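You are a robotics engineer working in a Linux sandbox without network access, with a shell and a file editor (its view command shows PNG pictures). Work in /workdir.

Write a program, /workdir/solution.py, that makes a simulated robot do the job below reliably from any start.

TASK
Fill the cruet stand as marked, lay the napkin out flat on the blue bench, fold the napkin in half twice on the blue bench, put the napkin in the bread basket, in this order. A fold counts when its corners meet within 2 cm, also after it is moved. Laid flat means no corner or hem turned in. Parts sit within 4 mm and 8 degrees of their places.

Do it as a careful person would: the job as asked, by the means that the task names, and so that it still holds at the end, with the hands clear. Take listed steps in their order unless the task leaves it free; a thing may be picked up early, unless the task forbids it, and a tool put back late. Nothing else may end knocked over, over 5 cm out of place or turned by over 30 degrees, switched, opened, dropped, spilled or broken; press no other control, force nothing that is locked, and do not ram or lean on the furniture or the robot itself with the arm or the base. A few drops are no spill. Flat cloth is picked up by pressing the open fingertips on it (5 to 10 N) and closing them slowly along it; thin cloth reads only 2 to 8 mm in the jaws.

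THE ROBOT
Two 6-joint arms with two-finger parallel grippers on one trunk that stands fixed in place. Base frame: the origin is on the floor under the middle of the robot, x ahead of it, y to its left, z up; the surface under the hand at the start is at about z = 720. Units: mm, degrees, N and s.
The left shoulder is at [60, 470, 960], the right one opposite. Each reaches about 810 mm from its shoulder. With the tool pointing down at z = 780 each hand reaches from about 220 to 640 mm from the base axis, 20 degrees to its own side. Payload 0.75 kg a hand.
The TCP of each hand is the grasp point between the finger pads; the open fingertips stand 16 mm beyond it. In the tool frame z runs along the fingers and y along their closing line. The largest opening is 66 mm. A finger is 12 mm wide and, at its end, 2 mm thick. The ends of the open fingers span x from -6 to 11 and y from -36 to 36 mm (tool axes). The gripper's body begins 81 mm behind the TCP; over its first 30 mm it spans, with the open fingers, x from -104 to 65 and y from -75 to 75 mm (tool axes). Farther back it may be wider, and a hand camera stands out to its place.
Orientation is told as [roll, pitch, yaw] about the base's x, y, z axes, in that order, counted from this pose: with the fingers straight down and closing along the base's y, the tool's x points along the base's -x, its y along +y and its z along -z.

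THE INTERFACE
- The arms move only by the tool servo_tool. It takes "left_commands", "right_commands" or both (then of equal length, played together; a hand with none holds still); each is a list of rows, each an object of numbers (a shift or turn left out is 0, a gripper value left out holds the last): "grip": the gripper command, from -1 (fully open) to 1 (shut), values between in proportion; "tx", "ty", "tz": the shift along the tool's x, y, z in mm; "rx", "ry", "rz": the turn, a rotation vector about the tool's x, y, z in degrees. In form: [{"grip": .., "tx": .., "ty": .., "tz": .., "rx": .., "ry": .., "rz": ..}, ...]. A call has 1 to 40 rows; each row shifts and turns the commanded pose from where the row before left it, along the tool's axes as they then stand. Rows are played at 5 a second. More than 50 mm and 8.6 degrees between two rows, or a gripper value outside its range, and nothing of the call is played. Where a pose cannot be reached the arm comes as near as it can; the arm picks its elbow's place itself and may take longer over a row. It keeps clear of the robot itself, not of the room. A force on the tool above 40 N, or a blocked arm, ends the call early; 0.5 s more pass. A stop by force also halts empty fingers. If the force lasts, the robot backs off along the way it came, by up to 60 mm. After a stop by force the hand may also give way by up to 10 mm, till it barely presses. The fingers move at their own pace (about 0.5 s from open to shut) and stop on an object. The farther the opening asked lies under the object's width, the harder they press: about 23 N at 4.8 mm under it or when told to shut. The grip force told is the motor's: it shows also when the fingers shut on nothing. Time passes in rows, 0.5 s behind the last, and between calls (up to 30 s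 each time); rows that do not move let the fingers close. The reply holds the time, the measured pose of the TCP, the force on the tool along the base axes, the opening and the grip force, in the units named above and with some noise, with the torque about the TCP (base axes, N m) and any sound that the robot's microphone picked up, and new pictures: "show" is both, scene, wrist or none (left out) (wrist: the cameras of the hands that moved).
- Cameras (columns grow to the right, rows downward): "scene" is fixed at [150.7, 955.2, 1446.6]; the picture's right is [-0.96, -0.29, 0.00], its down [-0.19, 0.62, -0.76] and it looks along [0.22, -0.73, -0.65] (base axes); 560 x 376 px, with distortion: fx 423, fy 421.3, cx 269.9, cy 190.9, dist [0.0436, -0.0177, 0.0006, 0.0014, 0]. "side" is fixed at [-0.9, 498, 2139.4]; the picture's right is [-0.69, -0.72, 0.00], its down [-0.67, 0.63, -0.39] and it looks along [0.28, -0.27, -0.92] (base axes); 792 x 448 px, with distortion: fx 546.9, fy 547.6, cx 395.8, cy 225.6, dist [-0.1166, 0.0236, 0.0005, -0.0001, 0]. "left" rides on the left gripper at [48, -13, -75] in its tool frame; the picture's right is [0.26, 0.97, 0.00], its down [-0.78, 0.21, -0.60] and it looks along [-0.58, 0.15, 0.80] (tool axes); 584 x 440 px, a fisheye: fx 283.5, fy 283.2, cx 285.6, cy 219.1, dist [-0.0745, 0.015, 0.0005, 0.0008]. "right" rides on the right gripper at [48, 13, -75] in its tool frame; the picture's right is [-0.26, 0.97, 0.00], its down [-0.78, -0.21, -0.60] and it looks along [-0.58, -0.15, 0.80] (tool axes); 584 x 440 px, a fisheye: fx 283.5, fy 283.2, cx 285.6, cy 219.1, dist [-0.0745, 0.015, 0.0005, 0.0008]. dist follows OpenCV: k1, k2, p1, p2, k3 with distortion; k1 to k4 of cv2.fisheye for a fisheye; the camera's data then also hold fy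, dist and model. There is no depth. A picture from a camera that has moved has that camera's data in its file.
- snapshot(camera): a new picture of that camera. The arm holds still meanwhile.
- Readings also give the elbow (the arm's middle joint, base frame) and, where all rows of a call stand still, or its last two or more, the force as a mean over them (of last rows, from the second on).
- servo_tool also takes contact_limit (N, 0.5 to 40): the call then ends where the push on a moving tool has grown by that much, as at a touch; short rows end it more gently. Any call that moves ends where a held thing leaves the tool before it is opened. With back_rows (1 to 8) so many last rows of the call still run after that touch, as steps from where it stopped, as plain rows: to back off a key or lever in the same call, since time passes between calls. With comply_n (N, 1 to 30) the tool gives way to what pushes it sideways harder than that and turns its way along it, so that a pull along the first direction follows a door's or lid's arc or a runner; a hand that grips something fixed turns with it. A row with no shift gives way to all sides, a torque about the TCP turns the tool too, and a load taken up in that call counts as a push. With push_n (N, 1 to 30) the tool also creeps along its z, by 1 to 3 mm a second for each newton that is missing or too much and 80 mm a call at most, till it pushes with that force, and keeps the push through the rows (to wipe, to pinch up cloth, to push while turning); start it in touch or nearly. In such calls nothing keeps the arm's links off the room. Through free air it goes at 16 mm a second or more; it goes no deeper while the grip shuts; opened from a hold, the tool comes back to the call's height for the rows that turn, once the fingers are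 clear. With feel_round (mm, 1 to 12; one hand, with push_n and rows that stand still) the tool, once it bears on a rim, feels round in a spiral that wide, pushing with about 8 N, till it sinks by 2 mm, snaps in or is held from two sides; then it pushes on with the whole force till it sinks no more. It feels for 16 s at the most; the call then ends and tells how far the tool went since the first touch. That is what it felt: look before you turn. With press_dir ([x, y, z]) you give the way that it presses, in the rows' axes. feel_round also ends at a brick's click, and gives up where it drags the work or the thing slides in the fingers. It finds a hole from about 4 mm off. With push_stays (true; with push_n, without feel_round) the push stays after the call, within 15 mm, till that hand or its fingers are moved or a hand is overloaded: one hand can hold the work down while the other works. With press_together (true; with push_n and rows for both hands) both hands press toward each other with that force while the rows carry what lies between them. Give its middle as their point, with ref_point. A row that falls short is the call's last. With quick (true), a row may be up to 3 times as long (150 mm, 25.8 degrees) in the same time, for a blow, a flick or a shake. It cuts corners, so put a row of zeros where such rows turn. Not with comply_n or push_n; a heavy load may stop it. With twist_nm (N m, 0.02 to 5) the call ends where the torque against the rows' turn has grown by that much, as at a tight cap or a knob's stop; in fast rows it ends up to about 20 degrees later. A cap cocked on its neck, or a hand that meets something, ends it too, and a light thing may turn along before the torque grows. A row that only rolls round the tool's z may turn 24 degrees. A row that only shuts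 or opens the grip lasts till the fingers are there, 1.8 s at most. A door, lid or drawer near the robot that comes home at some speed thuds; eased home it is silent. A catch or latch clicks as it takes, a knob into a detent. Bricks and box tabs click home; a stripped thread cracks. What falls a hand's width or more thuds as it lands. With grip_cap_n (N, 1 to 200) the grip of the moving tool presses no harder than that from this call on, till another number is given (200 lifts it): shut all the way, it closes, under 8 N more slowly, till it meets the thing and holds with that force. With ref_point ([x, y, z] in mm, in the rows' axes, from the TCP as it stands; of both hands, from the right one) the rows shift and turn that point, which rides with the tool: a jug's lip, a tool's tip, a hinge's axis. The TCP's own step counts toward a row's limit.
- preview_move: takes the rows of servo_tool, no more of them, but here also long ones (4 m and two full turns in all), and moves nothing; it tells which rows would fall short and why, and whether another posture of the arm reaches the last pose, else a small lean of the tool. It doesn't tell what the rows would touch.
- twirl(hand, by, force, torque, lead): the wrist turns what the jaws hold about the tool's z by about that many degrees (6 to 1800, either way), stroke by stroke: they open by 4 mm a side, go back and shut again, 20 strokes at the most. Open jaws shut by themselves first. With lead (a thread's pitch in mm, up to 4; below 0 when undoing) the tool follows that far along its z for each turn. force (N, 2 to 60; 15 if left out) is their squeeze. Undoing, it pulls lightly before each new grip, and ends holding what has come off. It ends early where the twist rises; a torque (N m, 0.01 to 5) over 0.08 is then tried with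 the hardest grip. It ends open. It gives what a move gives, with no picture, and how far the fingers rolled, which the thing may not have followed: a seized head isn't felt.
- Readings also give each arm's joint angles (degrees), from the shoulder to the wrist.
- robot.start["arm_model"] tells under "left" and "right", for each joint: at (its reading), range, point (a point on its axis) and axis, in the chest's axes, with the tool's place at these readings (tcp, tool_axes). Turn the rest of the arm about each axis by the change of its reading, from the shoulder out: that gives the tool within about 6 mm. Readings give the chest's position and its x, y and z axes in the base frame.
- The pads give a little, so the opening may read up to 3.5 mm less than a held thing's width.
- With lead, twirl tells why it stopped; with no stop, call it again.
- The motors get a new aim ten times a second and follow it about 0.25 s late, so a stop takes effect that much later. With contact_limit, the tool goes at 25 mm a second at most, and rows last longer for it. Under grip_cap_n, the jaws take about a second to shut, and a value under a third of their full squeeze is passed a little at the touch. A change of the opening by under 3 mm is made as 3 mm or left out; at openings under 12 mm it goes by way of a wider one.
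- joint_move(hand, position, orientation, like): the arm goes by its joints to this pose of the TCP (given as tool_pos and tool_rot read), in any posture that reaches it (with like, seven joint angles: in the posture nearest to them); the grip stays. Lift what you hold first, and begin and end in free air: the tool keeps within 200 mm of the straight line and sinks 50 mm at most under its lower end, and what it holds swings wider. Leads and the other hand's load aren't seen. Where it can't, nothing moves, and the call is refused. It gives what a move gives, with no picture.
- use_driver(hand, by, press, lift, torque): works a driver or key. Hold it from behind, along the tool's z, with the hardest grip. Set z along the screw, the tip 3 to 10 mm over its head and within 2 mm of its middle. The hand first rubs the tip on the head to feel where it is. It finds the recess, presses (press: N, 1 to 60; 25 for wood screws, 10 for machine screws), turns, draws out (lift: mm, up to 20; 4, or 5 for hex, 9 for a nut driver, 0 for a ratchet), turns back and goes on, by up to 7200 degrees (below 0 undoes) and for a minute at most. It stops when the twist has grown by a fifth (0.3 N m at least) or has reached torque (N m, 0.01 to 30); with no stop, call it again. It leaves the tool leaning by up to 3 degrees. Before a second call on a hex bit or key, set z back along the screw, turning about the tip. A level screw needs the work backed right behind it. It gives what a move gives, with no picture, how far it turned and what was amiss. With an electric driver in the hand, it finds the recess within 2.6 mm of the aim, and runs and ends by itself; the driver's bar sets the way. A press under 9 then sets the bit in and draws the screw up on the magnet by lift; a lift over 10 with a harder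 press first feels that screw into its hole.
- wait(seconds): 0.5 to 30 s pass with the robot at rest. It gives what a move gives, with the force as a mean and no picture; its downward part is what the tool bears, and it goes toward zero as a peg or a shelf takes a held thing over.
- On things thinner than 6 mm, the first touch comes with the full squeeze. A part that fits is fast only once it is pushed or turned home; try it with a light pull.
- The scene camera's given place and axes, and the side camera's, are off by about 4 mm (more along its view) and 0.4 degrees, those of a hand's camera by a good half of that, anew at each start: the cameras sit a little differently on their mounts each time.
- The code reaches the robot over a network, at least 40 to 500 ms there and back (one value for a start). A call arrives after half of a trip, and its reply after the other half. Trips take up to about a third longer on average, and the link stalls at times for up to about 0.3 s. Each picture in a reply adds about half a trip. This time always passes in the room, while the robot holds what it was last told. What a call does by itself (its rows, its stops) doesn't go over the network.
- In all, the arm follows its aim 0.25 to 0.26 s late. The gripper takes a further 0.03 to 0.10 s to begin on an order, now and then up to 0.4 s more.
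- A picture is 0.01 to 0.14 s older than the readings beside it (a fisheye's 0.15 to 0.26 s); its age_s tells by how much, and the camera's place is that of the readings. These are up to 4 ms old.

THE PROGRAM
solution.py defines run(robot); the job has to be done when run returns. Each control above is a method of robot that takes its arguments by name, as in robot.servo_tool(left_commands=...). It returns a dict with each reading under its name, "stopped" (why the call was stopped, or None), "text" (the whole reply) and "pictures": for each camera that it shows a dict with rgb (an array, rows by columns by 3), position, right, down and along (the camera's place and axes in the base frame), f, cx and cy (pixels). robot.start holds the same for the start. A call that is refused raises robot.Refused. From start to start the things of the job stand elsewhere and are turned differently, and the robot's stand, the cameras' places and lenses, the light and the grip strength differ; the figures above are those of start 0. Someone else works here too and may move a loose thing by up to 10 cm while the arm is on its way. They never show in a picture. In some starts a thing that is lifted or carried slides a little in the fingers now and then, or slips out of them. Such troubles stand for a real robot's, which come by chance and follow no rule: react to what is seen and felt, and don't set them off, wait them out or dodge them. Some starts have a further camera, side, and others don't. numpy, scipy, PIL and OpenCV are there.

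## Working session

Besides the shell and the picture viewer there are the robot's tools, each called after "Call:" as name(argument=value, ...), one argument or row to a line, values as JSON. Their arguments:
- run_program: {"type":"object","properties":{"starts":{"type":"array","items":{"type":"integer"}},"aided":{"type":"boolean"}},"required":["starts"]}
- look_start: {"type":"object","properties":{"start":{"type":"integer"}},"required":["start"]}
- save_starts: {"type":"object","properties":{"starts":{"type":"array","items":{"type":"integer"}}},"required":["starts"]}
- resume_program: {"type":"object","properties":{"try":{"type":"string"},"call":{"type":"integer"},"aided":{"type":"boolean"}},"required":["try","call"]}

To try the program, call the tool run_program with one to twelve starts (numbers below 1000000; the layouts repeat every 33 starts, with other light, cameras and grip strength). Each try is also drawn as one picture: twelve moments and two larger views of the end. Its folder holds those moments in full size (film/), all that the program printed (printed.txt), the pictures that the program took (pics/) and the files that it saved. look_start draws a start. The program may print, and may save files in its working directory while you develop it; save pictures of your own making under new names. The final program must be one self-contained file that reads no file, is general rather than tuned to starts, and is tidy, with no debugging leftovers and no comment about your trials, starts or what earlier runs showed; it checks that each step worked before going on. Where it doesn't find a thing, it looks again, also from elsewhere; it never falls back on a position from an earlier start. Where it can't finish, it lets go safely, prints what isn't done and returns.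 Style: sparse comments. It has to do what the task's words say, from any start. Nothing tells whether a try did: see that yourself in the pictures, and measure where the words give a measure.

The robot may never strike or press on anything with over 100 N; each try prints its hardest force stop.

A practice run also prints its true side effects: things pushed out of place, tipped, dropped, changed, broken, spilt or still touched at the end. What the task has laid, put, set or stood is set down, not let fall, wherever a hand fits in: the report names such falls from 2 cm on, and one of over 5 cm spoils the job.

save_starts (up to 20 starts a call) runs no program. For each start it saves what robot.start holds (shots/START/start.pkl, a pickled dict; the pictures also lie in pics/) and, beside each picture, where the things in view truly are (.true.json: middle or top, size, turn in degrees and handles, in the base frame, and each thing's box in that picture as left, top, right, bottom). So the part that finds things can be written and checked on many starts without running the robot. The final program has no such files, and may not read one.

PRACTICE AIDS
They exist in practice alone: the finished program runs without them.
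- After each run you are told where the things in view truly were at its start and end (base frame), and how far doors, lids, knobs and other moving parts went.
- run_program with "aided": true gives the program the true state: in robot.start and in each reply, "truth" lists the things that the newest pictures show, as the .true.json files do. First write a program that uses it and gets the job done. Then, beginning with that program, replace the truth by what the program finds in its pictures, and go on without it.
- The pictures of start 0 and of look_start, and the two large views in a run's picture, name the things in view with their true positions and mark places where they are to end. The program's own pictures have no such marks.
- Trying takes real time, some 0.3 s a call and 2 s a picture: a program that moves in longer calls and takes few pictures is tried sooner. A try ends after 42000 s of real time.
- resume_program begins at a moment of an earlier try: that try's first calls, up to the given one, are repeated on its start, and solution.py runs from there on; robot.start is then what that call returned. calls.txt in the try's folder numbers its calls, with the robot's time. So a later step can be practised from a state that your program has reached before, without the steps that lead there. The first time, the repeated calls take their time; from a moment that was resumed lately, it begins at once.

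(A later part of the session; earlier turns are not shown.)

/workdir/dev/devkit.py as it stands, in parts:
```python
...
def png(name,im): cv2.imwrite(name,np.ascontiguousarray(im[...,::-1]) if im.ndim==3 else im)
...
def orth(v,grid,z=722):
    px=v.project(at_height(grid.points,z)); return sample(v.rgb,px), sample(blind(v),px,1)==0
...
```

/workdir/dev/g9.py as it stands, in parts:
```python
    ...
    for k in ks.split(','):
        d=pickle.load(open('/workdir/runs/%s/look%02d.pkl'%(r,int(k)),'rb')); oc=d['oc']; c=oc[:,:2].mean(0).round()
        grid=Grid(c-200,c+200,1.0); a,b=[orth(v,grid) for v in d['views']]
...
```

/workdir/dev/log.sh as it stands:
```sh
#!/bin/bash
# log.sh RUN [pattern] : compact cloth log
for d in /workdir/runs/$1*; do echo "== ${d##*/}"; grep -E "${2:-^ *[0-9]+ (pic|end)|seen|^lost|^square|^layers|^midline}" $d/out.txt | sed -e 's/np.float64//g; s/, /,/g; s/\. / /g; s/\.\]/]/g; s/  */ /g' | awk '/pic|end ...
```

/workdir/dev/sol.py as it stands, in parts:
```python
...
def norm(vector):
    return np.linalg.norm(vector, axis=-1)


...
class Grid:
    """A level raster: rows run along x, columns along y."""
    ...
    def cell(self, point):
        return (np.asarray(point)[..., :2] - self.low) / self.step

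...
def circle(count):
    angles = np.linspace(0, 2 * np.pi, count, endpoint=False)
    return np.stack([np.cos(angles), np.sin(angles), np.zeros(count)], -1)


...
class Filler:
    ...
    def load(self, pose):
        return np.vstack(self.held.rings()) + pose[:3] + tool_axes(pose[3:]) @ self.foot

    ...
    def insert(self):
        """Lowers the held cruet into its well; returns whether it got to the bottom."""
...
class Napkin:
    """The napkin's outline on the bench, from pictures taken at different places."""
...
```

```bash
cd /workdir; for s in 10 11 14 16 17; do echo "== $s"; grep -E "^STOP|^lost" runs/090_start$s/out.txt | cut -c1-190; done; grep -B8 "^Traceback" runs/090_start16/out.txt | cut -c1-330; grep -A14 "^Traceback" runs/090_start16/out.txt | grep "File" | cut -c1-100;  grep -A14 "^Traceback" runs/090_start17/out.txt | grep "File" | cut -c1-100; grep -vE "^aim|^   well|^off" runs/090_start2/out.txt | awk '/^plan tooth/{n++} n>=1' | head -40 | cut -c1-150
```

```text
== 10
STOP left 209.1 stopped in row 4 (left hand): the held thing left the tool; the commanded pose is now the  [ 0.6  0.7 -0.7] [ -1.9  -0.1 -66.9]
STOP left 1052.0 stopped in row 1 (left hand): the held thing left the tool; the commanded pose is now the  [-1.7  1.  -3. ] [ 1.8 -0.3 -0.3]
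STOP right 1052.0 stopped in row 1 (left hand): the held thing left the tool; the commanded pose is now the  [-7.3 -6.3 -6.2] [0.4 0.5 2.7]
lost stopped in row 1 (left hand): the held thing left the tool; the commanded pose is now the measured one [0.0, 2.0]
STOP left 1615.8 stopped in row 1 (right hand): the held thing left the tool; the commanded pose is now the [-0.4  1.  -1.2] [ 0.5 -0.6 -2.4]
STOP right 1615.8 stopped in row 1 (right hand): the held thing left the tool; the commanded pose is now the [-5.  -5.1 -4. ] [-0.4 -0.6  4.2]
lost stopped in row 1 (right hand): the held thing left the tool; the commanded pose is now the measured one [1.8, 0.0]
== 11
STOP left 1037.8 stopped in row 2 (left hand): the force on the tool passed its limit at 45 N (the readings [-0.6 -0.4  4. ] [ 4.2 -6.3 11. ]
STOP right 1037.8 stopped in row 2 (left hand): the force on the tool passed its limit at 45 N (the readings [ 5.5 10.3  4.8] [ 5.  -3.8 11.6]
lost None [0.0, 2.4]
== 14
lost None [2.2, 0.0]
== 16
STOP left 534.9 out of reach [-3.8  2.1 -2.5] [-32.6 222.1 -28.6]
STOP right 534.9 out of reach [3.1 1.3 2.9] [ -59.6 -265.6   -4.7]
== 17
STOP left 1053.3 stopped in row 1 (left hand): the held thing left the tool; the commanded pose is now the  [-0.2  0.4  0.6] [-1.4 -0.6  2.6]
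STOP right 1053.3 stopped in row 1 (left hand): the held thing left the tool; the commanded pose is now the  [-1.5 -1.9 -1.7] [ 0.5 -0.9  1.2]
lost stopped in row 1 (left hand): the held thing left the tool; the commanded pose is now the measured one [0.0, 2.1]
STOP right 1116.1 stopped in row 25 (right hand): the arm was blocked; the commanded pose is now the measure [-3.8 -2.5 -0.9] [ -5.4  33.  120.7]
lost stopped in row 25 (right hand): the arm was blocked; the commanded pose is now the measured one [1.7]
STOP right 1121.0 out of reach [-3.1 -1.8 -1.1] [164.3 -77.2 124.7]
STOP right 1126.5 out of reach [3.4 1.4 1.1] [ 26.3  14.8 -67. ]
off [0.3 0.2 5.5]
in [ 0.9 -0.2 -1.2  0.4 -0.1 -0.2]
down [ 1.3  0.2 -1.   0.3 -0.2  0.2]
SEATED oil 1 z728 t0 | vin 1 z728 t0 | too 0 z728 t0 | sal 2 z728 t0 | pep 2 z728 t0
draw 11.4 [  0. -69.]
OFF right 528.6 [ 272.8 -387.1 1090.2    0.     2.4 -158.7] [-0.1 -4.3 -3.6 -0.2 -0.4  5.1] -7 right hand out of reach, approached as far as the arm can: row 26 (row 26: joint 6 at its end (1 is at the shoulder); short by 5.0 mm and 5.0 degrees) / right joints allow a turn about the tool's z of: [0.0, -350.0]
STOP left 534.9 out of reach [-3.8  2.1 -2.5] [-32.6 222.1 -28.6]
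STOP right 534.9 out of reach [3.1 1.3 2.9] [ -59.6 -265.6   -4.7]
Traceback (most recent call last):
  File "solution.py", line 15, in run
  File "/workdir/dev/sol.py", line 2172, in flatten
  File "/workdir/dev/sol.py", line 1794, in see
  File "/workdir/dev/sol.py", line 1789, in look
  File "/workdir/dev/sol.py", line 366, in travel
  File "/workdir/dev/sol.py", line 2181, in flatten
  File "/workdir/dev/sol.py", line 2041, in open_out
  File "/workdir/dev/sol.py", line 2017, in trail
  File "/workdir/dev/sol.py", line 1884, in carry
  File "solution.py", line 15, in run
  File "/workdir/dev/sol.py", line 2183, in flatten
  File "/workdir/dev/sol.py", line 1902, in put_down
  File "/workdir/dev/sol.py", line 366, in travel
plan toothpick pot 9.0 [653.8 442.9 769.    0.  -20.   -2.6]
check toothpick pot [-0.5  1.5  0. ]
hover [-0.   0.3  0. ] [0. 0.] 0.5454545454545454
width 32.5 [ 2.6 -0.1  4.  -0.1 -0.4  0.1]
held 3.925580195415598
place 12.6 [271.1 427.5 781.2   0.  -20.   28.7]
slide -0.5 0.76
in [ 2.5  0.9  4.2 -0.3 -0.7 -0.7]
in [ 2.9  1.2  3.8 -0.1 -1.   0.1]
in [ 1.7  1.   3.1 -0.4 -0.3  0.1]
down [ 5.7  1.7  6.7 -0.7 -1.3  0.1]
set down at -11
draw 3.0 [19.4  0. ]
plan toothpick pot 9.0 [500.  460.  769.    0.  -20.   -1.3]
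check toothpick pot [ 1.6 -0.1  0. ]
hover [2.2 2.1 0. ] [0. 0.] 0.5454545454545454
width 0.5 [ 2.2  0.5  1.7 -0.2 -0.8  0.1]
plan toothpick pot 9.0 [505.3 468.4 769.    0.  -20.   -0.2]
check toothpick pot None
plan toothpick pot 9.0 [505.1 467.9 769.    0.  -20.   -0.3]
check toothpick pot [10.5 -2.7  0. ]
hover [-0.7  0.7  0. ] [0. 0.] 0.6136363636363636
width 0.0 [ 2.2 -0.   2.4  0.  -0.4 -0. ]
plan toothpick pot 6.1 [506.6 472.4 769.    0.  -10.    0.3]
check toothpick pot [-3.5  1.   0. ]
hover [-4.2 -0.9  0. ] [0.  0.3] 0.6363636363636364
width 0.0 [ 1.8  0.6  1.6 -0.2 -0.5 -0.2]
plan toothpick pot 6.1 [507.  483.1 769.    0.  -10.    1.7]
check toothpick pot [12.9 -3.3  0. ]
hover [3.2 2.4 0. ] [0. 0.] 0.5454545454545454
width 0.0 [ 2.   0.4  1.3  0.1 -0.4 -0.1]
plan toothpick pot 6.1 [507.3 480.5 769.    0.  -10.    1.3]
check toothpick pot [13.  -1.5  0. ]
hover [-5.   2.1  0. ] [0. 0.] 0.5909090909090909
width 0.0 [ 0.6  0.4  1.4 -0.2 -0.5  0.2]
plan toothpick pot 6.1 [509.1 489.  769.    0.  -10.    2.4]
check toothpick pot [ 1.  -3.8  0. ]
hover [-2.2  2.4  0. ] [0. 0.] 0.4090909090909091
width 0.0 [ 1.9  0.9  1.5  0.1 -0.3  0.2]
plan toothpick pot 6.1 [509.8 494.1 769.    0.  -10.    3.1]
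```

```bash
cd /workdir/dev; cat > g13.py <<'E'
"""g13.py cols RUN:k,k : close-ups of the bluntest corner"""
import sys,glob; sys.path.insert(0,'/workdir/dev')
from devkit import *
ims=[]; cols=int(sys.argv[1])
for a in sys.argv[2:]:
    r,ks=a.split(':')
    for k in ks.split(','):
        d=pickle.load(open('/workdir/runs/%s/look%02d.pkl'%(r,int(k)),'rb')); oc=d['oc']; N=Napkin(d['views'],d['room']); t,u,b=max(N.tips,key=lambda t:t[2]); c=t+22*u
        grid=Grid(c-50,c+50,0.4); v=max(d['views'],key=lambda v:orth(v,grid)[1].mean()-norm(v.position[:2]-c)/3000)
        im=np.ascontiguousarray(orth(v,grid)[0][::-1,::-1][:250,:250])
        for j,p in enumerate(oc):
            q=tuple(int(x) for x in (249-grid.cell(p))[::-1]); cv2.circle(im,q,3,(0,255,0),-1); cv2.putText(im,'c%d z%d'%(j,p[2]-720),q,0,.45,(0,0,0),1)
        cv2.putText(im,'%s %s b%d'%(r[-2:],k,b),(2,14),0,.5,(255,255,0),2); ims.append(im)
ims+=[ims[0]*0]*(-len(ims)%cols)
png('o.png',np.vstack([np.hstack(ims[k:k+cols]) for k in range(0,len(ims),cols)]))
E
python3 g13.py 6 090_start10:3,4,9,14,17,28 090_start17:3,4,8 090_start14:3,6,8,23,29 090_start11:8,25,29,33; ./log.sh 090_start11 '^ *[0-9]+ pic|seen' | sed -n '5,14p;39,46p' | cut -c1-130;  ./log.sh 090_start14 '^ *[0-9]+ pic|seen' | sed -n '11,12p;18,23p;35,41p' | cut -c1-130
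```

```text
 543 pic2 0.76 top 16 gaps [] | seen 0.768 [216 325 290 345] [1 8 0 4] [6 9] [14,17,14,12]
 595 pic3 0.96 top 8 -0.7 327 328 | seen 0.974 [319 333 323 329] -0.9 [ 6 10 2 4] [8 7] [13,12,17,12]
 615 pic4 0.97 top 8 -0.5 329 327 | seen 0.983 [326 330 322 332] -0.9 [ 2 12 0 2] [8 8] [8,14,14,12]
 634 pic5 0.99 top 8 -0.7 333 328 | seen 0.987 [326 327 324 335] -0.8 [ 6 10 1 5] [7 8] [13,14,16,10]
 655 pic6 0.98 top 8 -0.7 332 328 | seen 0.990 [330 328 323 333] -0.8 [ 2 13 0 1] [8 8] [7,14,16,10]
 712 pic7 0.96 top 12 -0.5 321 325 | seen 0.977 [314 333 329 331] 0.4 [10 9 3 6] [8 6] [22,12,16,16]
 732 pic8 0.98 top 13 -0.8 327 327 | seen 0.990 [322 333 328 332] 0.2 [11 8 3 7] [7 5] [29,12,16,13]
 784 pic9 0.98 top 10 -1.2 326 326 | seen 0.982 [320 333 323 335] 0.6 [10 8 2 8] [7 7] [22,14,15,12]
 807 pic10 0.98 top 10 -1.2 328 327 | seen 0.995 [329 330 323 335] 0.4 [ 4 11 1 5] [8 7] [13,12,14,14]
 825 pic11 0.99 top 8 -1.5 331 327 | seen 0.996 [327 328 326 339] 0.4 [9 8 2 7] [7 7] [16,14,16,10]
2055 pic40 0.98 top 9 -2.7 326 325 | seen 0.989 [322 330 325 337] 0.9 [ 1 11 5 6] [7 5] [13,23,20,14]
2075 pic41 0.98 top 9 -2.7 325 326 | seen 0.984 [325 333 319 334] 0.8 [ 3 11 5 5] [7 7] [14,24,19,15]
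2093 pic42 0.98 top 9 -2.7 327 326 | seen 0.991 [326 332 324 334] 0.9 [ 1 11 5 5] [7 6] [12,23,18,15]
2114 pic43 0.98 top 9 -2.6 326 327 | seen 0.989 [328 331 320 336] 0.9 [ 3 11 4 4] [8 4] [13,22,19,10]
2169 pic44 0.97 top 10 -1.9 326 328 | seen 0.986 [328 332 318 336] 0.5 [4 8 4 4] [5 7] [12,20,19,11]
2193 pic45 0.98 top 9 -2.2 326 329 | seen 0.995 [335 332 316 335] 0.4 [ 1 13 4 1] [10 6] [13,19,17,13]
2212 pic46 0.97 top 10 -2.2 328 328 | seen 0.990 [330 330 319 337] 0.7 [ 4 10 4 4] [7 8] [18,20,18,10]
2233 pic47 0.97 top 9 -2.2 327 328 | seen 0.998 [336 331 317 336] 0.6 [ 0 14 3 0] [11 6] [13,19,19,11]
 819 pic8 0.99 top 12 -1.8 327 327 | seen 1.012 [333 329 330 338] 0.7 [3 5 3 7] [7 3] [15,28,11,14]
 862 pic9 0.97 top 14 -2.1 329 329 | seen 1.011 [332 335 331 331] 0.6 [3 3 8 6] [6 4] [19,20,16,14]
1081 pic15 0.96 top 15 -1.0 322 322 | seen 0.994 [328 334 329 329] -0.6 [ 6 13 8 3] [13 5] [12,18,14,11]
1097 pic16 0.97 top 15 -1.5 324 322 | seen 0.998 [328 333 331 329] -0.5 [ 5 14 7 4] [13 8] [12,21,14,13]
1116 pic17 0.96 top 15 -1.5 322 323 | seen 0.997 [326 333 330 330] -0.6 [ 5 13 8 4] [12 6] [11,17,17,11]
1162 pic18 0.96 top 15 2.3 316 309 | seen 0.988 [323 333 329 330] -0.4 [17 14 7 3] [14 4] [21,20,14,14]
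1180 pic19 0.96 top 15 -1.2 322 320 | seen 0.995 [328 334 329 329] -0.3 [13 14 6 3] [12 3] [12,20,14,13]
1196 pic20 0.97 top 16 -1.9 324 323 | seen 1.005 [330 332 331 333] -0.3 [ 8 14 5 4] [13 5] [12,20,16,14]
1611 pic32 0.97 top 13 -3.1 320 327 | seen 1.001 [333 332 327 331] -0.4 [ 1 2 12 4] [8 6] [14,9,23,13]
1626 pic33 0.98 top 13 -3.3 321 329 | seen 1.008 [334 328 328 337] -0.4 [ 4 2 12 5] [7 6] [19,10,22,14]
1644 pic34 0.97 top 13 -3.4 321 329 | seen 1.008 [333 333 329 331] -0.3 [ 1 2 12 3] [8 7] [13,10,23,13]
1692 pic35 0.95 top 16 -0.5 307 323 | seen 0.993 [337 336 321 325] -1.2 [ 7 2 15 17] [13 5] [17,10,23,24]
1709 pic36 0.97 top 13 -2.6 317 328 | seen 1.004 [335 329 328 333] -1.1 [ 7 2 11 7] [8 6] [16,10,21,10]
1725 pic37 0.98 top 13 -3.2 319 328 | seen 1.014 [335 330 329 336] -1.0 [ 6 2 12 4] [8 5] [16,10,21,16]
1745 pic38 0.99 top 13 -2.9 321 328 | seen 1.013 [334 334 329 334] -0.9 [ 7 2 13 6] [8 5] [17,10,24,10]
```

View /workdir/dev/o.png

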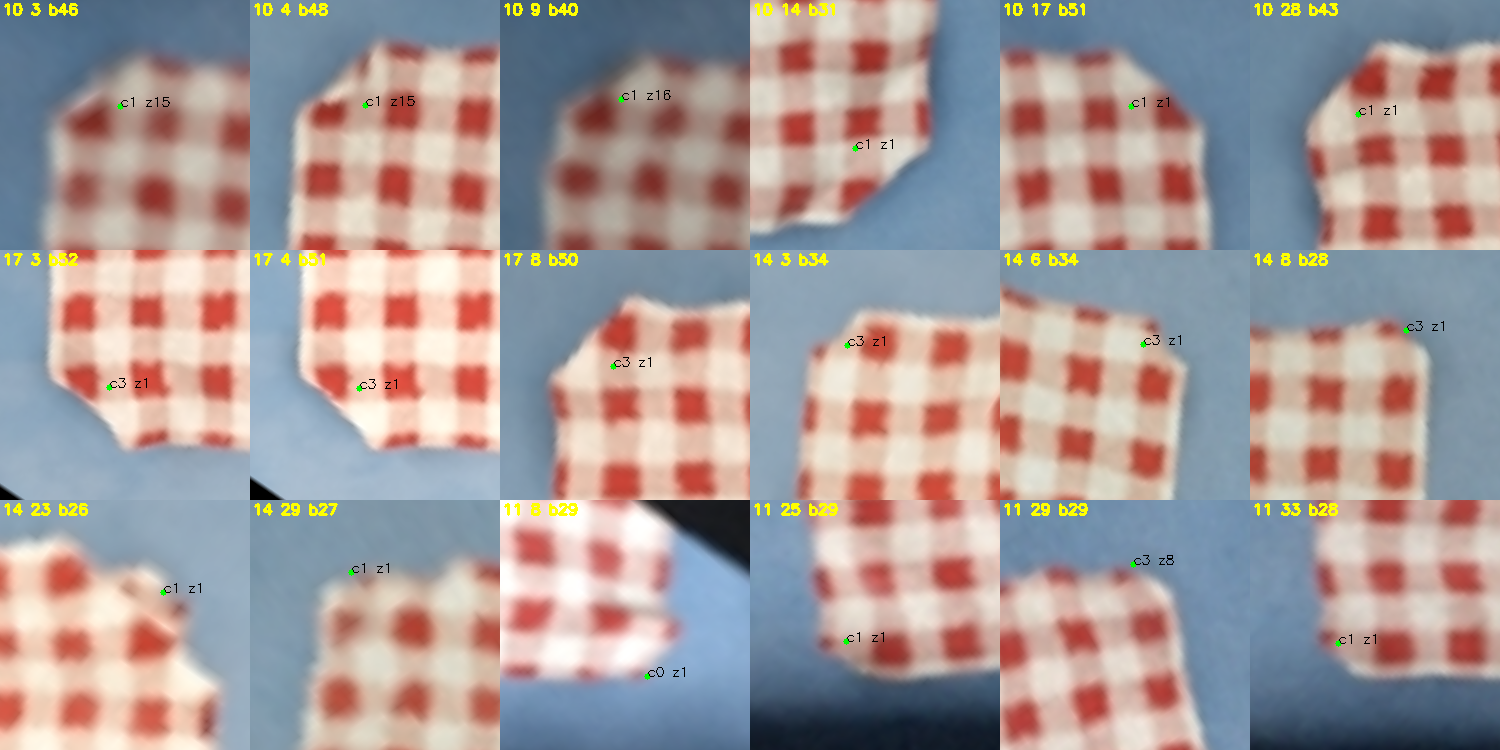

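```bash
cd /workdir; wc -l dev/parts/*.py; cat dev/build.sh; cat solution.py; cat dev/devkit.py; nproc
```

```text
   391 dev/parts/10_base.py
   253 dev/parts/20_stand.py
   164 dev/parts/30_room.py
   178 dev/parts/40_things.py
   160 dev/parts/50_survey.py
    84 dev/parts/52_mover.py
   310 dev/parts/55_fill.py
   209 dev/parts/60_napkin.py
   442 dev/parts/70_cloth.py
   239 dev/parts/75_scoop.py
  2430 total
#!/bin/sh
cd /workdir/dev; cat parts/*.py > sol.py; python3 -m py_compile sol.py
import sys; sys.path.insert(0,'/workdir/dev')
from devkit import *
import traceback
def run(robot):
    D=Dev(robot); g,S,M,F,H,K=D.g,D.S,D.M,D.F,D.H,D.K; D.zooms=True
    with quiet():
      try:
        if D.label=='start':
            V=S.begin(); D.mark(); F.fill(V); D.ck('filled'); print('SEATED',seated(g))
            S.park(g.left); S.see_basket(); S.park(g.right); S.find_stand(); M.make_room(); D.mark(); D.ck('room')
        t0=g.reply['time_s']; k=int(os.getcwd()[-1])
        for rnd in range(4):
            if g.reply['time_s']>t0+900: break
            try:
                N=H.flatten(); w=(66,56)[(rnd+k)%2]; print('WIDTH',w); N=H.halve(N,w)
                if not N.is_strip(): continue
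                for _ in range(3):
                    if K.fold_over(N): break
                    N=H.see('fold1')
                else: continue
                N=H.see('fold2')
                if rnd<2 or not N.is_square(): continue
                S.park(g.left); S.see_basket()
                for _ in range(3):
                    if K.stow(N): break
                    N=H.see('fold2')
                K.see_stowed(); break
            except Lost: H.put_down()
      except Exception: traceback.print_exc(file=sys.stdout)
import pickle, numpy as np, cv2, copy
import sol
from sol import *
np.set_printoptions(suppress=True,linewidth=200,precision=1)
def T(r): return {t['name']+('_top' if 'top' in t else ''):t for t in r.get('truth',[])}
def save(name,obj): pickle.dump(obj,open(name,'wb'))
def png(name,im): cv2.imwrite(name,np.ascontiguousarray(im[...,::-1]) if im.ndim==3 else im)
def inside(P,stand,Tr):
    t=Tr['cruet stand']; P=np.array(P,float)
    return (P-[*t['centre'][:2],0])@about_z(stand[2]-t['yaw']).T+[*stand[:2],0]
LOG=[]
def WHY(g): return ' / '.join(l for l in g.reply['text'].split('\n') if not l.startswith(('left_','right_','time_s','chest')))[:260]
def watch(g,limit=8):
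    play=g.play
    def p(paths,grips=None,pressing=False,**k):
        st=play(paths,grips,pressing,**k)
        for a,path in paths.items():
            e=a.pose()-path[-1]; LOG.append((a.name,len(path),st,pressing or bool(k),e))
            if st: print('STOP',a.name,g.reply['time_s'],st[:90],a.force,e[:3])
            if not st and not k and not pressing and (norm(e[:3])>limit or norm(e[3:])>5): print('OFF',a.name,g.reply['time_s'],path[-1],e,round(a.posture(path[-1])[1]),WHY(g))
        return st
    g.play=p
def strip(g):
    g.robot=None; g.__dict__.pop('play',None); g.__dict__.pop('look',None); g.reply=None
def keep(g,S,name='state.pkl',**more):
    """state for resume_program"""
    d=dict(g.__dict__); 
    for k in ('robot','play','look','reply'): d.pop(k,None)
    sg=S.calibration.sightings
    for s,_ in sg: s.view.rgb=s.view.rgb[:1,:1]
    save(name,dict(rig=d,cal=S.calibration,**more))
def back(robot,path,cls=None):
    d=pickle.load(open(path if '/' in path[:1] else '/workdir/runs/%s/state.pkl'%path,'rb'))
    g=Rig.__new__(Rig); g.__dict__.update(d['rig']); g.robot=robot
    S=(cls or Survey)(g); S.calibration=d['cal']; g.wait(0.5); watch(g)
    for a in g.arms:
        if not hasattr(a,'command'): a.assume(a.__dict__.pop('drag'))
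    return g,S,d
def tru(g):
    """all truth via a fixed camera"""
    out={}
    for c in g.fixed: out.update(T(g.robot.snapshot(camera=c)))
    return out
class Nap:
    def __init__(s,g,S,T0): s.g,s.S,s.T0=g,S,T0
    def __call__(s,tag=None):
        t=T(s.g.robot.snapshot(camera='side' if 'side' in s.g.fixed else 'scene')).get('napkin') or tru(s.g).get('napkin')
        if not t: print(tag,'not in view'); return None
        oc=inside(t['own_corners'],s.S.calibration.stand,s.T0); s.t=t
        if tag: print(tag,oc.round().astype(int).tolist(),t['lies_open'],t['top_z'],{k:v for k,v in t.items() if k not in('box','centre','corners','lies_open','name','own_corners','top_z')} or '')
        return oc
def setup(robot,path):
    g,S,d=back(robot,path); T0=d['T0']; C=S.calibration
    room=Room(C); b=inside(T0['bread basket']['centre'],C.stand,T0); room.basket=np.r_[b[:2],C.stand[2]-T0['cruet stand']['yaw']]; room.ledge=b[0]+85+262
    return g,S,T0,room,Nap(g,S,T0)
def orth(v,grid,z=722):
    px=v.project(at_height(grid.points,z)); return sample(v.rgb,px), sample(blind(v),px,1)==0
def topview(views,oc=None,low=(190,-130),high=(700,330),step=1.0,z=722):
    """x up, y left; the mean of the views"""
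    grid=Grid(low,high,step); acc=0; w=1e-6
    for v in views:
        im,ok=orth(v,grid,z); acc=acc+im*ok[...,None].astype(float); w=w+ok
    im=(acc/w[...,None]).astype(np.uint8)
    f=lambda p:tuple(int(round(k)) for k in (np.array(grid.shape)-1-grid.cell(np.array(p,float)))[::-1])
    im=np.ascontiguousarray(im[::-1,::-1])
    for x in range(200,701,100): cv2.putText(im,str(x),(0,f([x,0])[1]+4),0,.4,(255,255,0),1)
    for y in range(-300,401,100): cv2.putText(im,str(y),(f([0,y])[0]-10,10),0,.4,(255,255,0),1)
    for x in range(200,701,50):
        for y in range(-300,401,50): cv2.circle(im,f([x,y]),1,(255,255,0),-1)
    if oc is not None:
        for k,p in enumerate(oc): cv2.circle(im,f(p),3,(0,255,0),1); cv2.putText(im,str(k),f(p),0,.5,(0,255,0),1)
    return im
def draw(N,oc=None,low=(190,-150),high=(700,350),marks=(),view=None,plain=False):
    im=topview(N.views if view is None else [N.views[view]],oc,low,high)
    f=lambda p:np.round(np.array([high[1]-1-p[1],high[0]-1-p[0]])).astype(np.int32)
    if plain: return im
    if N.area: cv2.polylines(im,[np.array([f(p) for p in N.outline])],True,(0,0,0),1)
    if N.area:
        for c in N.corners:
            cv2.line(im,tuple(map(int,f(c.tip))),tuple(map(int,f(c.tip+38*toward(c.inward)))),(255,0,255),2)
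            cv2.putText(im,'%d/%d'%(100*c.trueness,c.opening),tuple(map(int,f(c.tip-22*toward(c.inward))+[-22,4])),0,.45,(255,255,255),1)
    for p in marks: cv2.drawMarker(im,tuple(map(int,f(p))),(255,0,255),cv2.MARKER_CROSS,12,2)
    return im
def offline(run):
    import glob
    d=pickle.load(open(glob.glob('/workdir/runs/%s*/state.pkl'%run)[0],'rb')); C=d['cal']; T0=d['T0']
    room=Room(C); b=inside(T0['bread basket']['centre'],C.stand,T0); room.basket=np.r_[b[:2],C.stand[2]-T0['cruet stand']['yaw']]; room.ledge=b[0]+85+262
    return room,pickle.load(open(glob.glob('/workdir/runs/%s*/log.pkl'%run)[0],'rb'))
def dry(run):
    import glob
    d=pickle.load(open(glob.glob('/workdir/runs/%s*/state.pkl'%run)[0],'rb')); g=Rig.__new__(Rig); g.__dict__.update(d['rig'])
    S=Survey(g); S.calibration=C=d['cal']; T0=d['T0']
    room=Room(C); b=inside(T0['bread basket']['centre'],C.stand,T0); room.basket=np.r_[b[:2],C.stand[2]-T0['cruet stand']['yaw']]; room.ledge=b[0]+85+262
    return g,S,room
class Shots:
    """numbered pictures + a log of views with the true corners"""
    def __init__(s,g,H,room,nap): s.g,s.H,s.room,s.nap,s.k,s.log=g,H,room,nap,0,[]; H.debug=s.debug; s.pics=()
    def put(s,im): png('top%02d.png'%s.k,im); s.k+=1
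    def debug(s,tag):
        s.nap(tag)
        if tag in s.pics: s.put(s.g.look('scene').rgb)
    def __call__(s,target=None,tag='free'):
        V=s.H.look(np.array([400,s.H.middle] if target is None else target,float)); oc=s.nap(tag); N=Napkin(V,s.room)
        m=s.H.middle; s.put(draw(N,oc,(180,m-230),(660,m+230),view=int(m<0 or 1))); s.log.append(dict(views=V,oc=oc)); save('log.pkl',s.log); return N,oc
def gaps(oc): return {(i,j):(oc[i]-oc[j]).round().astype(int).tolist() for i in range(4) for j in range(i) if norm(oc[i]-oc[j])<80}
def shear(oc):
    a=(oc[0]-oc[1]+oc[3]-oc[2])[:2]; b=(oc[2]-oc[1]+oc[3]-oc[0])[:2]; return round(90-np.degrees(np.arccos(unit(a)@unit(b))),1),round(norm(a)/2),round(norm(b)/2)

class Pics:
    def __init__(s,limit=60): s.k=0; s.limit=limit
    def put(s,im):
        if s.k<s.limit: png('top%02d.png'%s.k,im)
        s.k+=1
    def held(s,view,c,foot,axis):
        im=view.rgb.copy(); fr=Rotation.align_vectors([axis],[UP])[0].as_matrix()
        for z in (0,c.wall/2):
            for p in view.project((c.radius*circle(36)+z*UP)@fr.T+foot): cv2.circle(im,tuple(np.clip(p,-999,999).round().astype(int).tolist()),1,(255,0,255),-1)
        s.put(im[:380,60:524])
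def seated(g):
    Tr=tru(g); t=Tr['cruet stand']; out=[]
    for c in CRUETS:
        if c.name not in Tr: out.append('?'); continue
        e=Tr[c.name]; d=np.array(e['centre'])-on_stand(np.r_[t['centre'][:2],t['yaw']],c.well)
        out.append('%s %.0f z%.0f t%d'%(c.name[:3],norm(d[:2]),e['foot_top_z'][0],e['tilt']))
    return ' | '.join(out)
import contextlib,io
@contextlib.contextmanager
def quiet(name='out.txt'):
    with open(name,'a',buffering=1) as f, contextlib.redirect_stdout(f): yield

class HeldLog:
    def __init__(s,g,S,F): s.g,s.S,s.F,s.log=g,S,F,[]
    def __call__(s,tag,view):
        Tr=T(s.g.robot.snapshot(camera='left')); c=s.F.held
        if 'cruet stand' in Tr: s.T0=Tr
        e=Tr.get(c.name); v=copy.copy(view); v.__dict__.pop('tones',None); v.arm=copy.copy(view.arm)
        p=inside(e['centre'],s.ref[0],s.ref[1]) if e else None
        if e: print('  TRUE',tag,c.name,view.tool[1].T@(p-view.tool[0]),e['tilt'],e['foot_top_z'])
        s.log.append((tag,c.name,v,s.F.foot,e,p))

import glob,os
class Dev:
    """builds the job's objects, fresh or from the checkpoint that matches robot.start"""
    def __init__(s,robot,old=None):
        s.g=g=Rig(robot); watch(g); s.S=Survey(g); s.room=s.S.room; s.M=Mover(g,s.S); s.F=Filler(g,s.S,s.M); s.H=Hands(g,s.S); s.K=Folder(s.H); s.K.debug=s.scooping
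        s.k=0; s.log=[]; s.label='start'; s.ref=None; s.F.debug=lambda *a:None; s.H.debug=s.debug; s.pics=(); s.aided='truth' in robot.start
        t=robot.start['time_s']
        if old:
            d=pickle.load(open('/workdir/runs/%s/state.pkl'%old,'rb')); s.restore(dict(arms=d['rig']['arms'],cal=d['cal'],room=d['room'],ref=(d['room'].stand,d['T0']),shifts=(np.zeros(2),np.zeros(2)),label='filled'))
        elif t>1:
            for f in sorted(glob.glob('/workdir/runs/*/ck_%.1f_*.pkl'%t)):
                d=pickle.load(open(f,'rb'))
                if np.abs(d['arms'][0].joints-g.left.joints).max()+np.abs(d['arms'][1].joints-g.right.joints).max()<0.5: s.restore(d); break
            else: raise SystemExit('no checkpoint')
    def restore(s,d):
        C=s.S.calibration; C.places=d['cal'].places; C.sightings=d['cal'].sightings
        for a,b in zip(s.g.arms,d['arms']): a.__dict__.update(b.__dict__)
        for sg,_ in C.sightings: sg.view.arm=getattr(s.g,sg.view.arm.name)
        by={c.name:c for c in CRUETS}; r=d['room']
        s.room.ledge,s.room.basket,s.room.loose,s.room.seated=r.ledge,r.basket,{by[c.name]:f for c,f in r.loose.items()},[by[c.name] for c in r.seated]
        s.M.stand_shift,s.M.basket_shift=d['shifts']; s.ref=d['ref']; s.label=d['label']; s.g.wait(0.5)
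    def ck(s,label):
        s.g.wait(0.5); s.label=label
        for sg,_ in s.S.calibration.sightings: sg.view.rgb=sg.view.rgb[:1,:1]; sg.view.__dict__.pop('tones',None)
        save('ck_%.1f_%s.pkl'%(s.g.reply['time_s'],label),dict(arms=s.g.arms,cal=s.S.calibration,room=s.room,ref=s.ref,shifts=(s.M.stand_shift,s.M.basket_shift),label=label))
    def mark(s):
        if s.aided: s.ref=(s.room.stand.copy(),tru(s.g))
    def true(s,reply=None):
        if not s.aided: return None
        t=T(reply or {}).get('napkin')
        for c in s.g.fixed+['left','right']:
            t=t or T(s.g.robot.snapshot(camera=c)).get('napkin')
        s.t=t
        return inside(t['own_corners'],*s.ref) if t else None
    def say(s,tag,reply=None):
        oc=s.true(reply)
        if oc is not None: print('%4d'%s.g.reply['time_s'],tag,(oc-[0,0,720]).round().astype(int).tolist(),s.t['lies_open'],'top',int(s.t['top_z']-720),'shear %.1f %d %d'%shear(oc) if s.t['lies_open']>.8 else 'gaps %s'%[int(norm(oc[i]-oc[j])) for i in range(4) for j in range(i) if norm(oc[i]-oc[j])<100])
        return oc
    def put(s,im,tag=''):
        im=np.ascontiguousarray(im); cv2.putText(im,'%d %s'%(s.k,tag),(40,34),0,.8,(255,255,0),2); png('top%02d.png'%s.k,im); s.k+=1
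    def debug(s,tag,N=None,marks=()):
        if N is not None:
            oc=s.say('pic%d %s'%(s.k,tag)); c=np.array([430,0]) if tag[0]=='l' else N.middle.round(); h=260 if tag[0]=='l' else 195 if tag=='fold1' else 130; s.put(cv2.resize(draw(N,oc,c-h,c+h,marks,view=-1,plain=tag[0]!='l'),(520,520)),tag)
            vs=[copy.copy(v) for v in N.views]
            for v in vs: v.__dict__.pop('tones',None); v.arm=copy.copy(v.arm)
            save('look%02d.pkl'%(s.k-1),dict(views=vs,oc=oc,room=s.room,t=getattr(s,'t',None))); s.ck('%s.%d'%(tag,s.k-1))
        elif tag in s.pics:
            s.say(tag); p=tip_of(s.g.right.pose()); p[2]=(p[2]+720)/2
            for c in s.cams:
                v=s.g.look(c); r=int(200*v.focal[0]/norm(p-v.position)); m=np.clip(v.project(p),r,np.array(v.rgb.shape[1::-1])-r).astype(int)
                s.put(cv2.resize(v.rgb[m[1]-r:m[1]+r,m[0]-r:m[0]+r],(520,520),interpolation=cv2.INTER_CUBIC),tag)
        elif tag in s.says: s.say(tag)
    says=(); zooms=False; cams=('scene',)
    def scooping(s,tag,scoops=()):
        for c in scoops if s.zooms else ():
            v=s.g.look(c.arm); w=copy.copy(v); w.arm=copy.copy(v.arm); k=copy.copy(c); k.arm=w.arm; save('scoop%02d.pkl'%s.k,(tag,w,k)); r=85 if tag=='before' else 150; m=np.clip(v.project(c.point(45,0,5)),r,[584-r,440-r]).astype(int); v.rgb=(255*(v.rgb/255.)**0.6).astype(np.uint8)
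            s.put(cv2.resize(np.rot90(v.rgb[m[1]-r:m[1]+r,m[0]-r:m[0]+r],-c.arm.side),(520,520),interpolation=cv2.INTER_CUBIC),tag)
        s.debug(tag)
def previews(g):
    """tells when the robot's own preview objects to a two-hand call"""
    robot=g.robot
    class R:
        def __getattr__(s,k): return getattr(robot,k)
        def servo_tool(s,**k):
            rows={n:v for n,v in k.items() if n.endswith('_commands')}
            if len(rows)==2:
                t=robot.preview_move(**rows)['text']
                if 'short' in t: print('PREVIEW',len(rows['left_commands']),t[:420].replace('\n',' '))
            t0=g.reply['time_s']; r=robot.servo_tool(**k); x=WHY_(r)
            if x: print('TEXT',r['time_s'],x)
            return r
    g.robot=R()
def WHY_(r): return ' / '.join(l for l in r['text'].split('\n') if not l.startswith(('left_','right_','time_s','chest','left joints allow','right joints allow','truth')))[:300]
2
```

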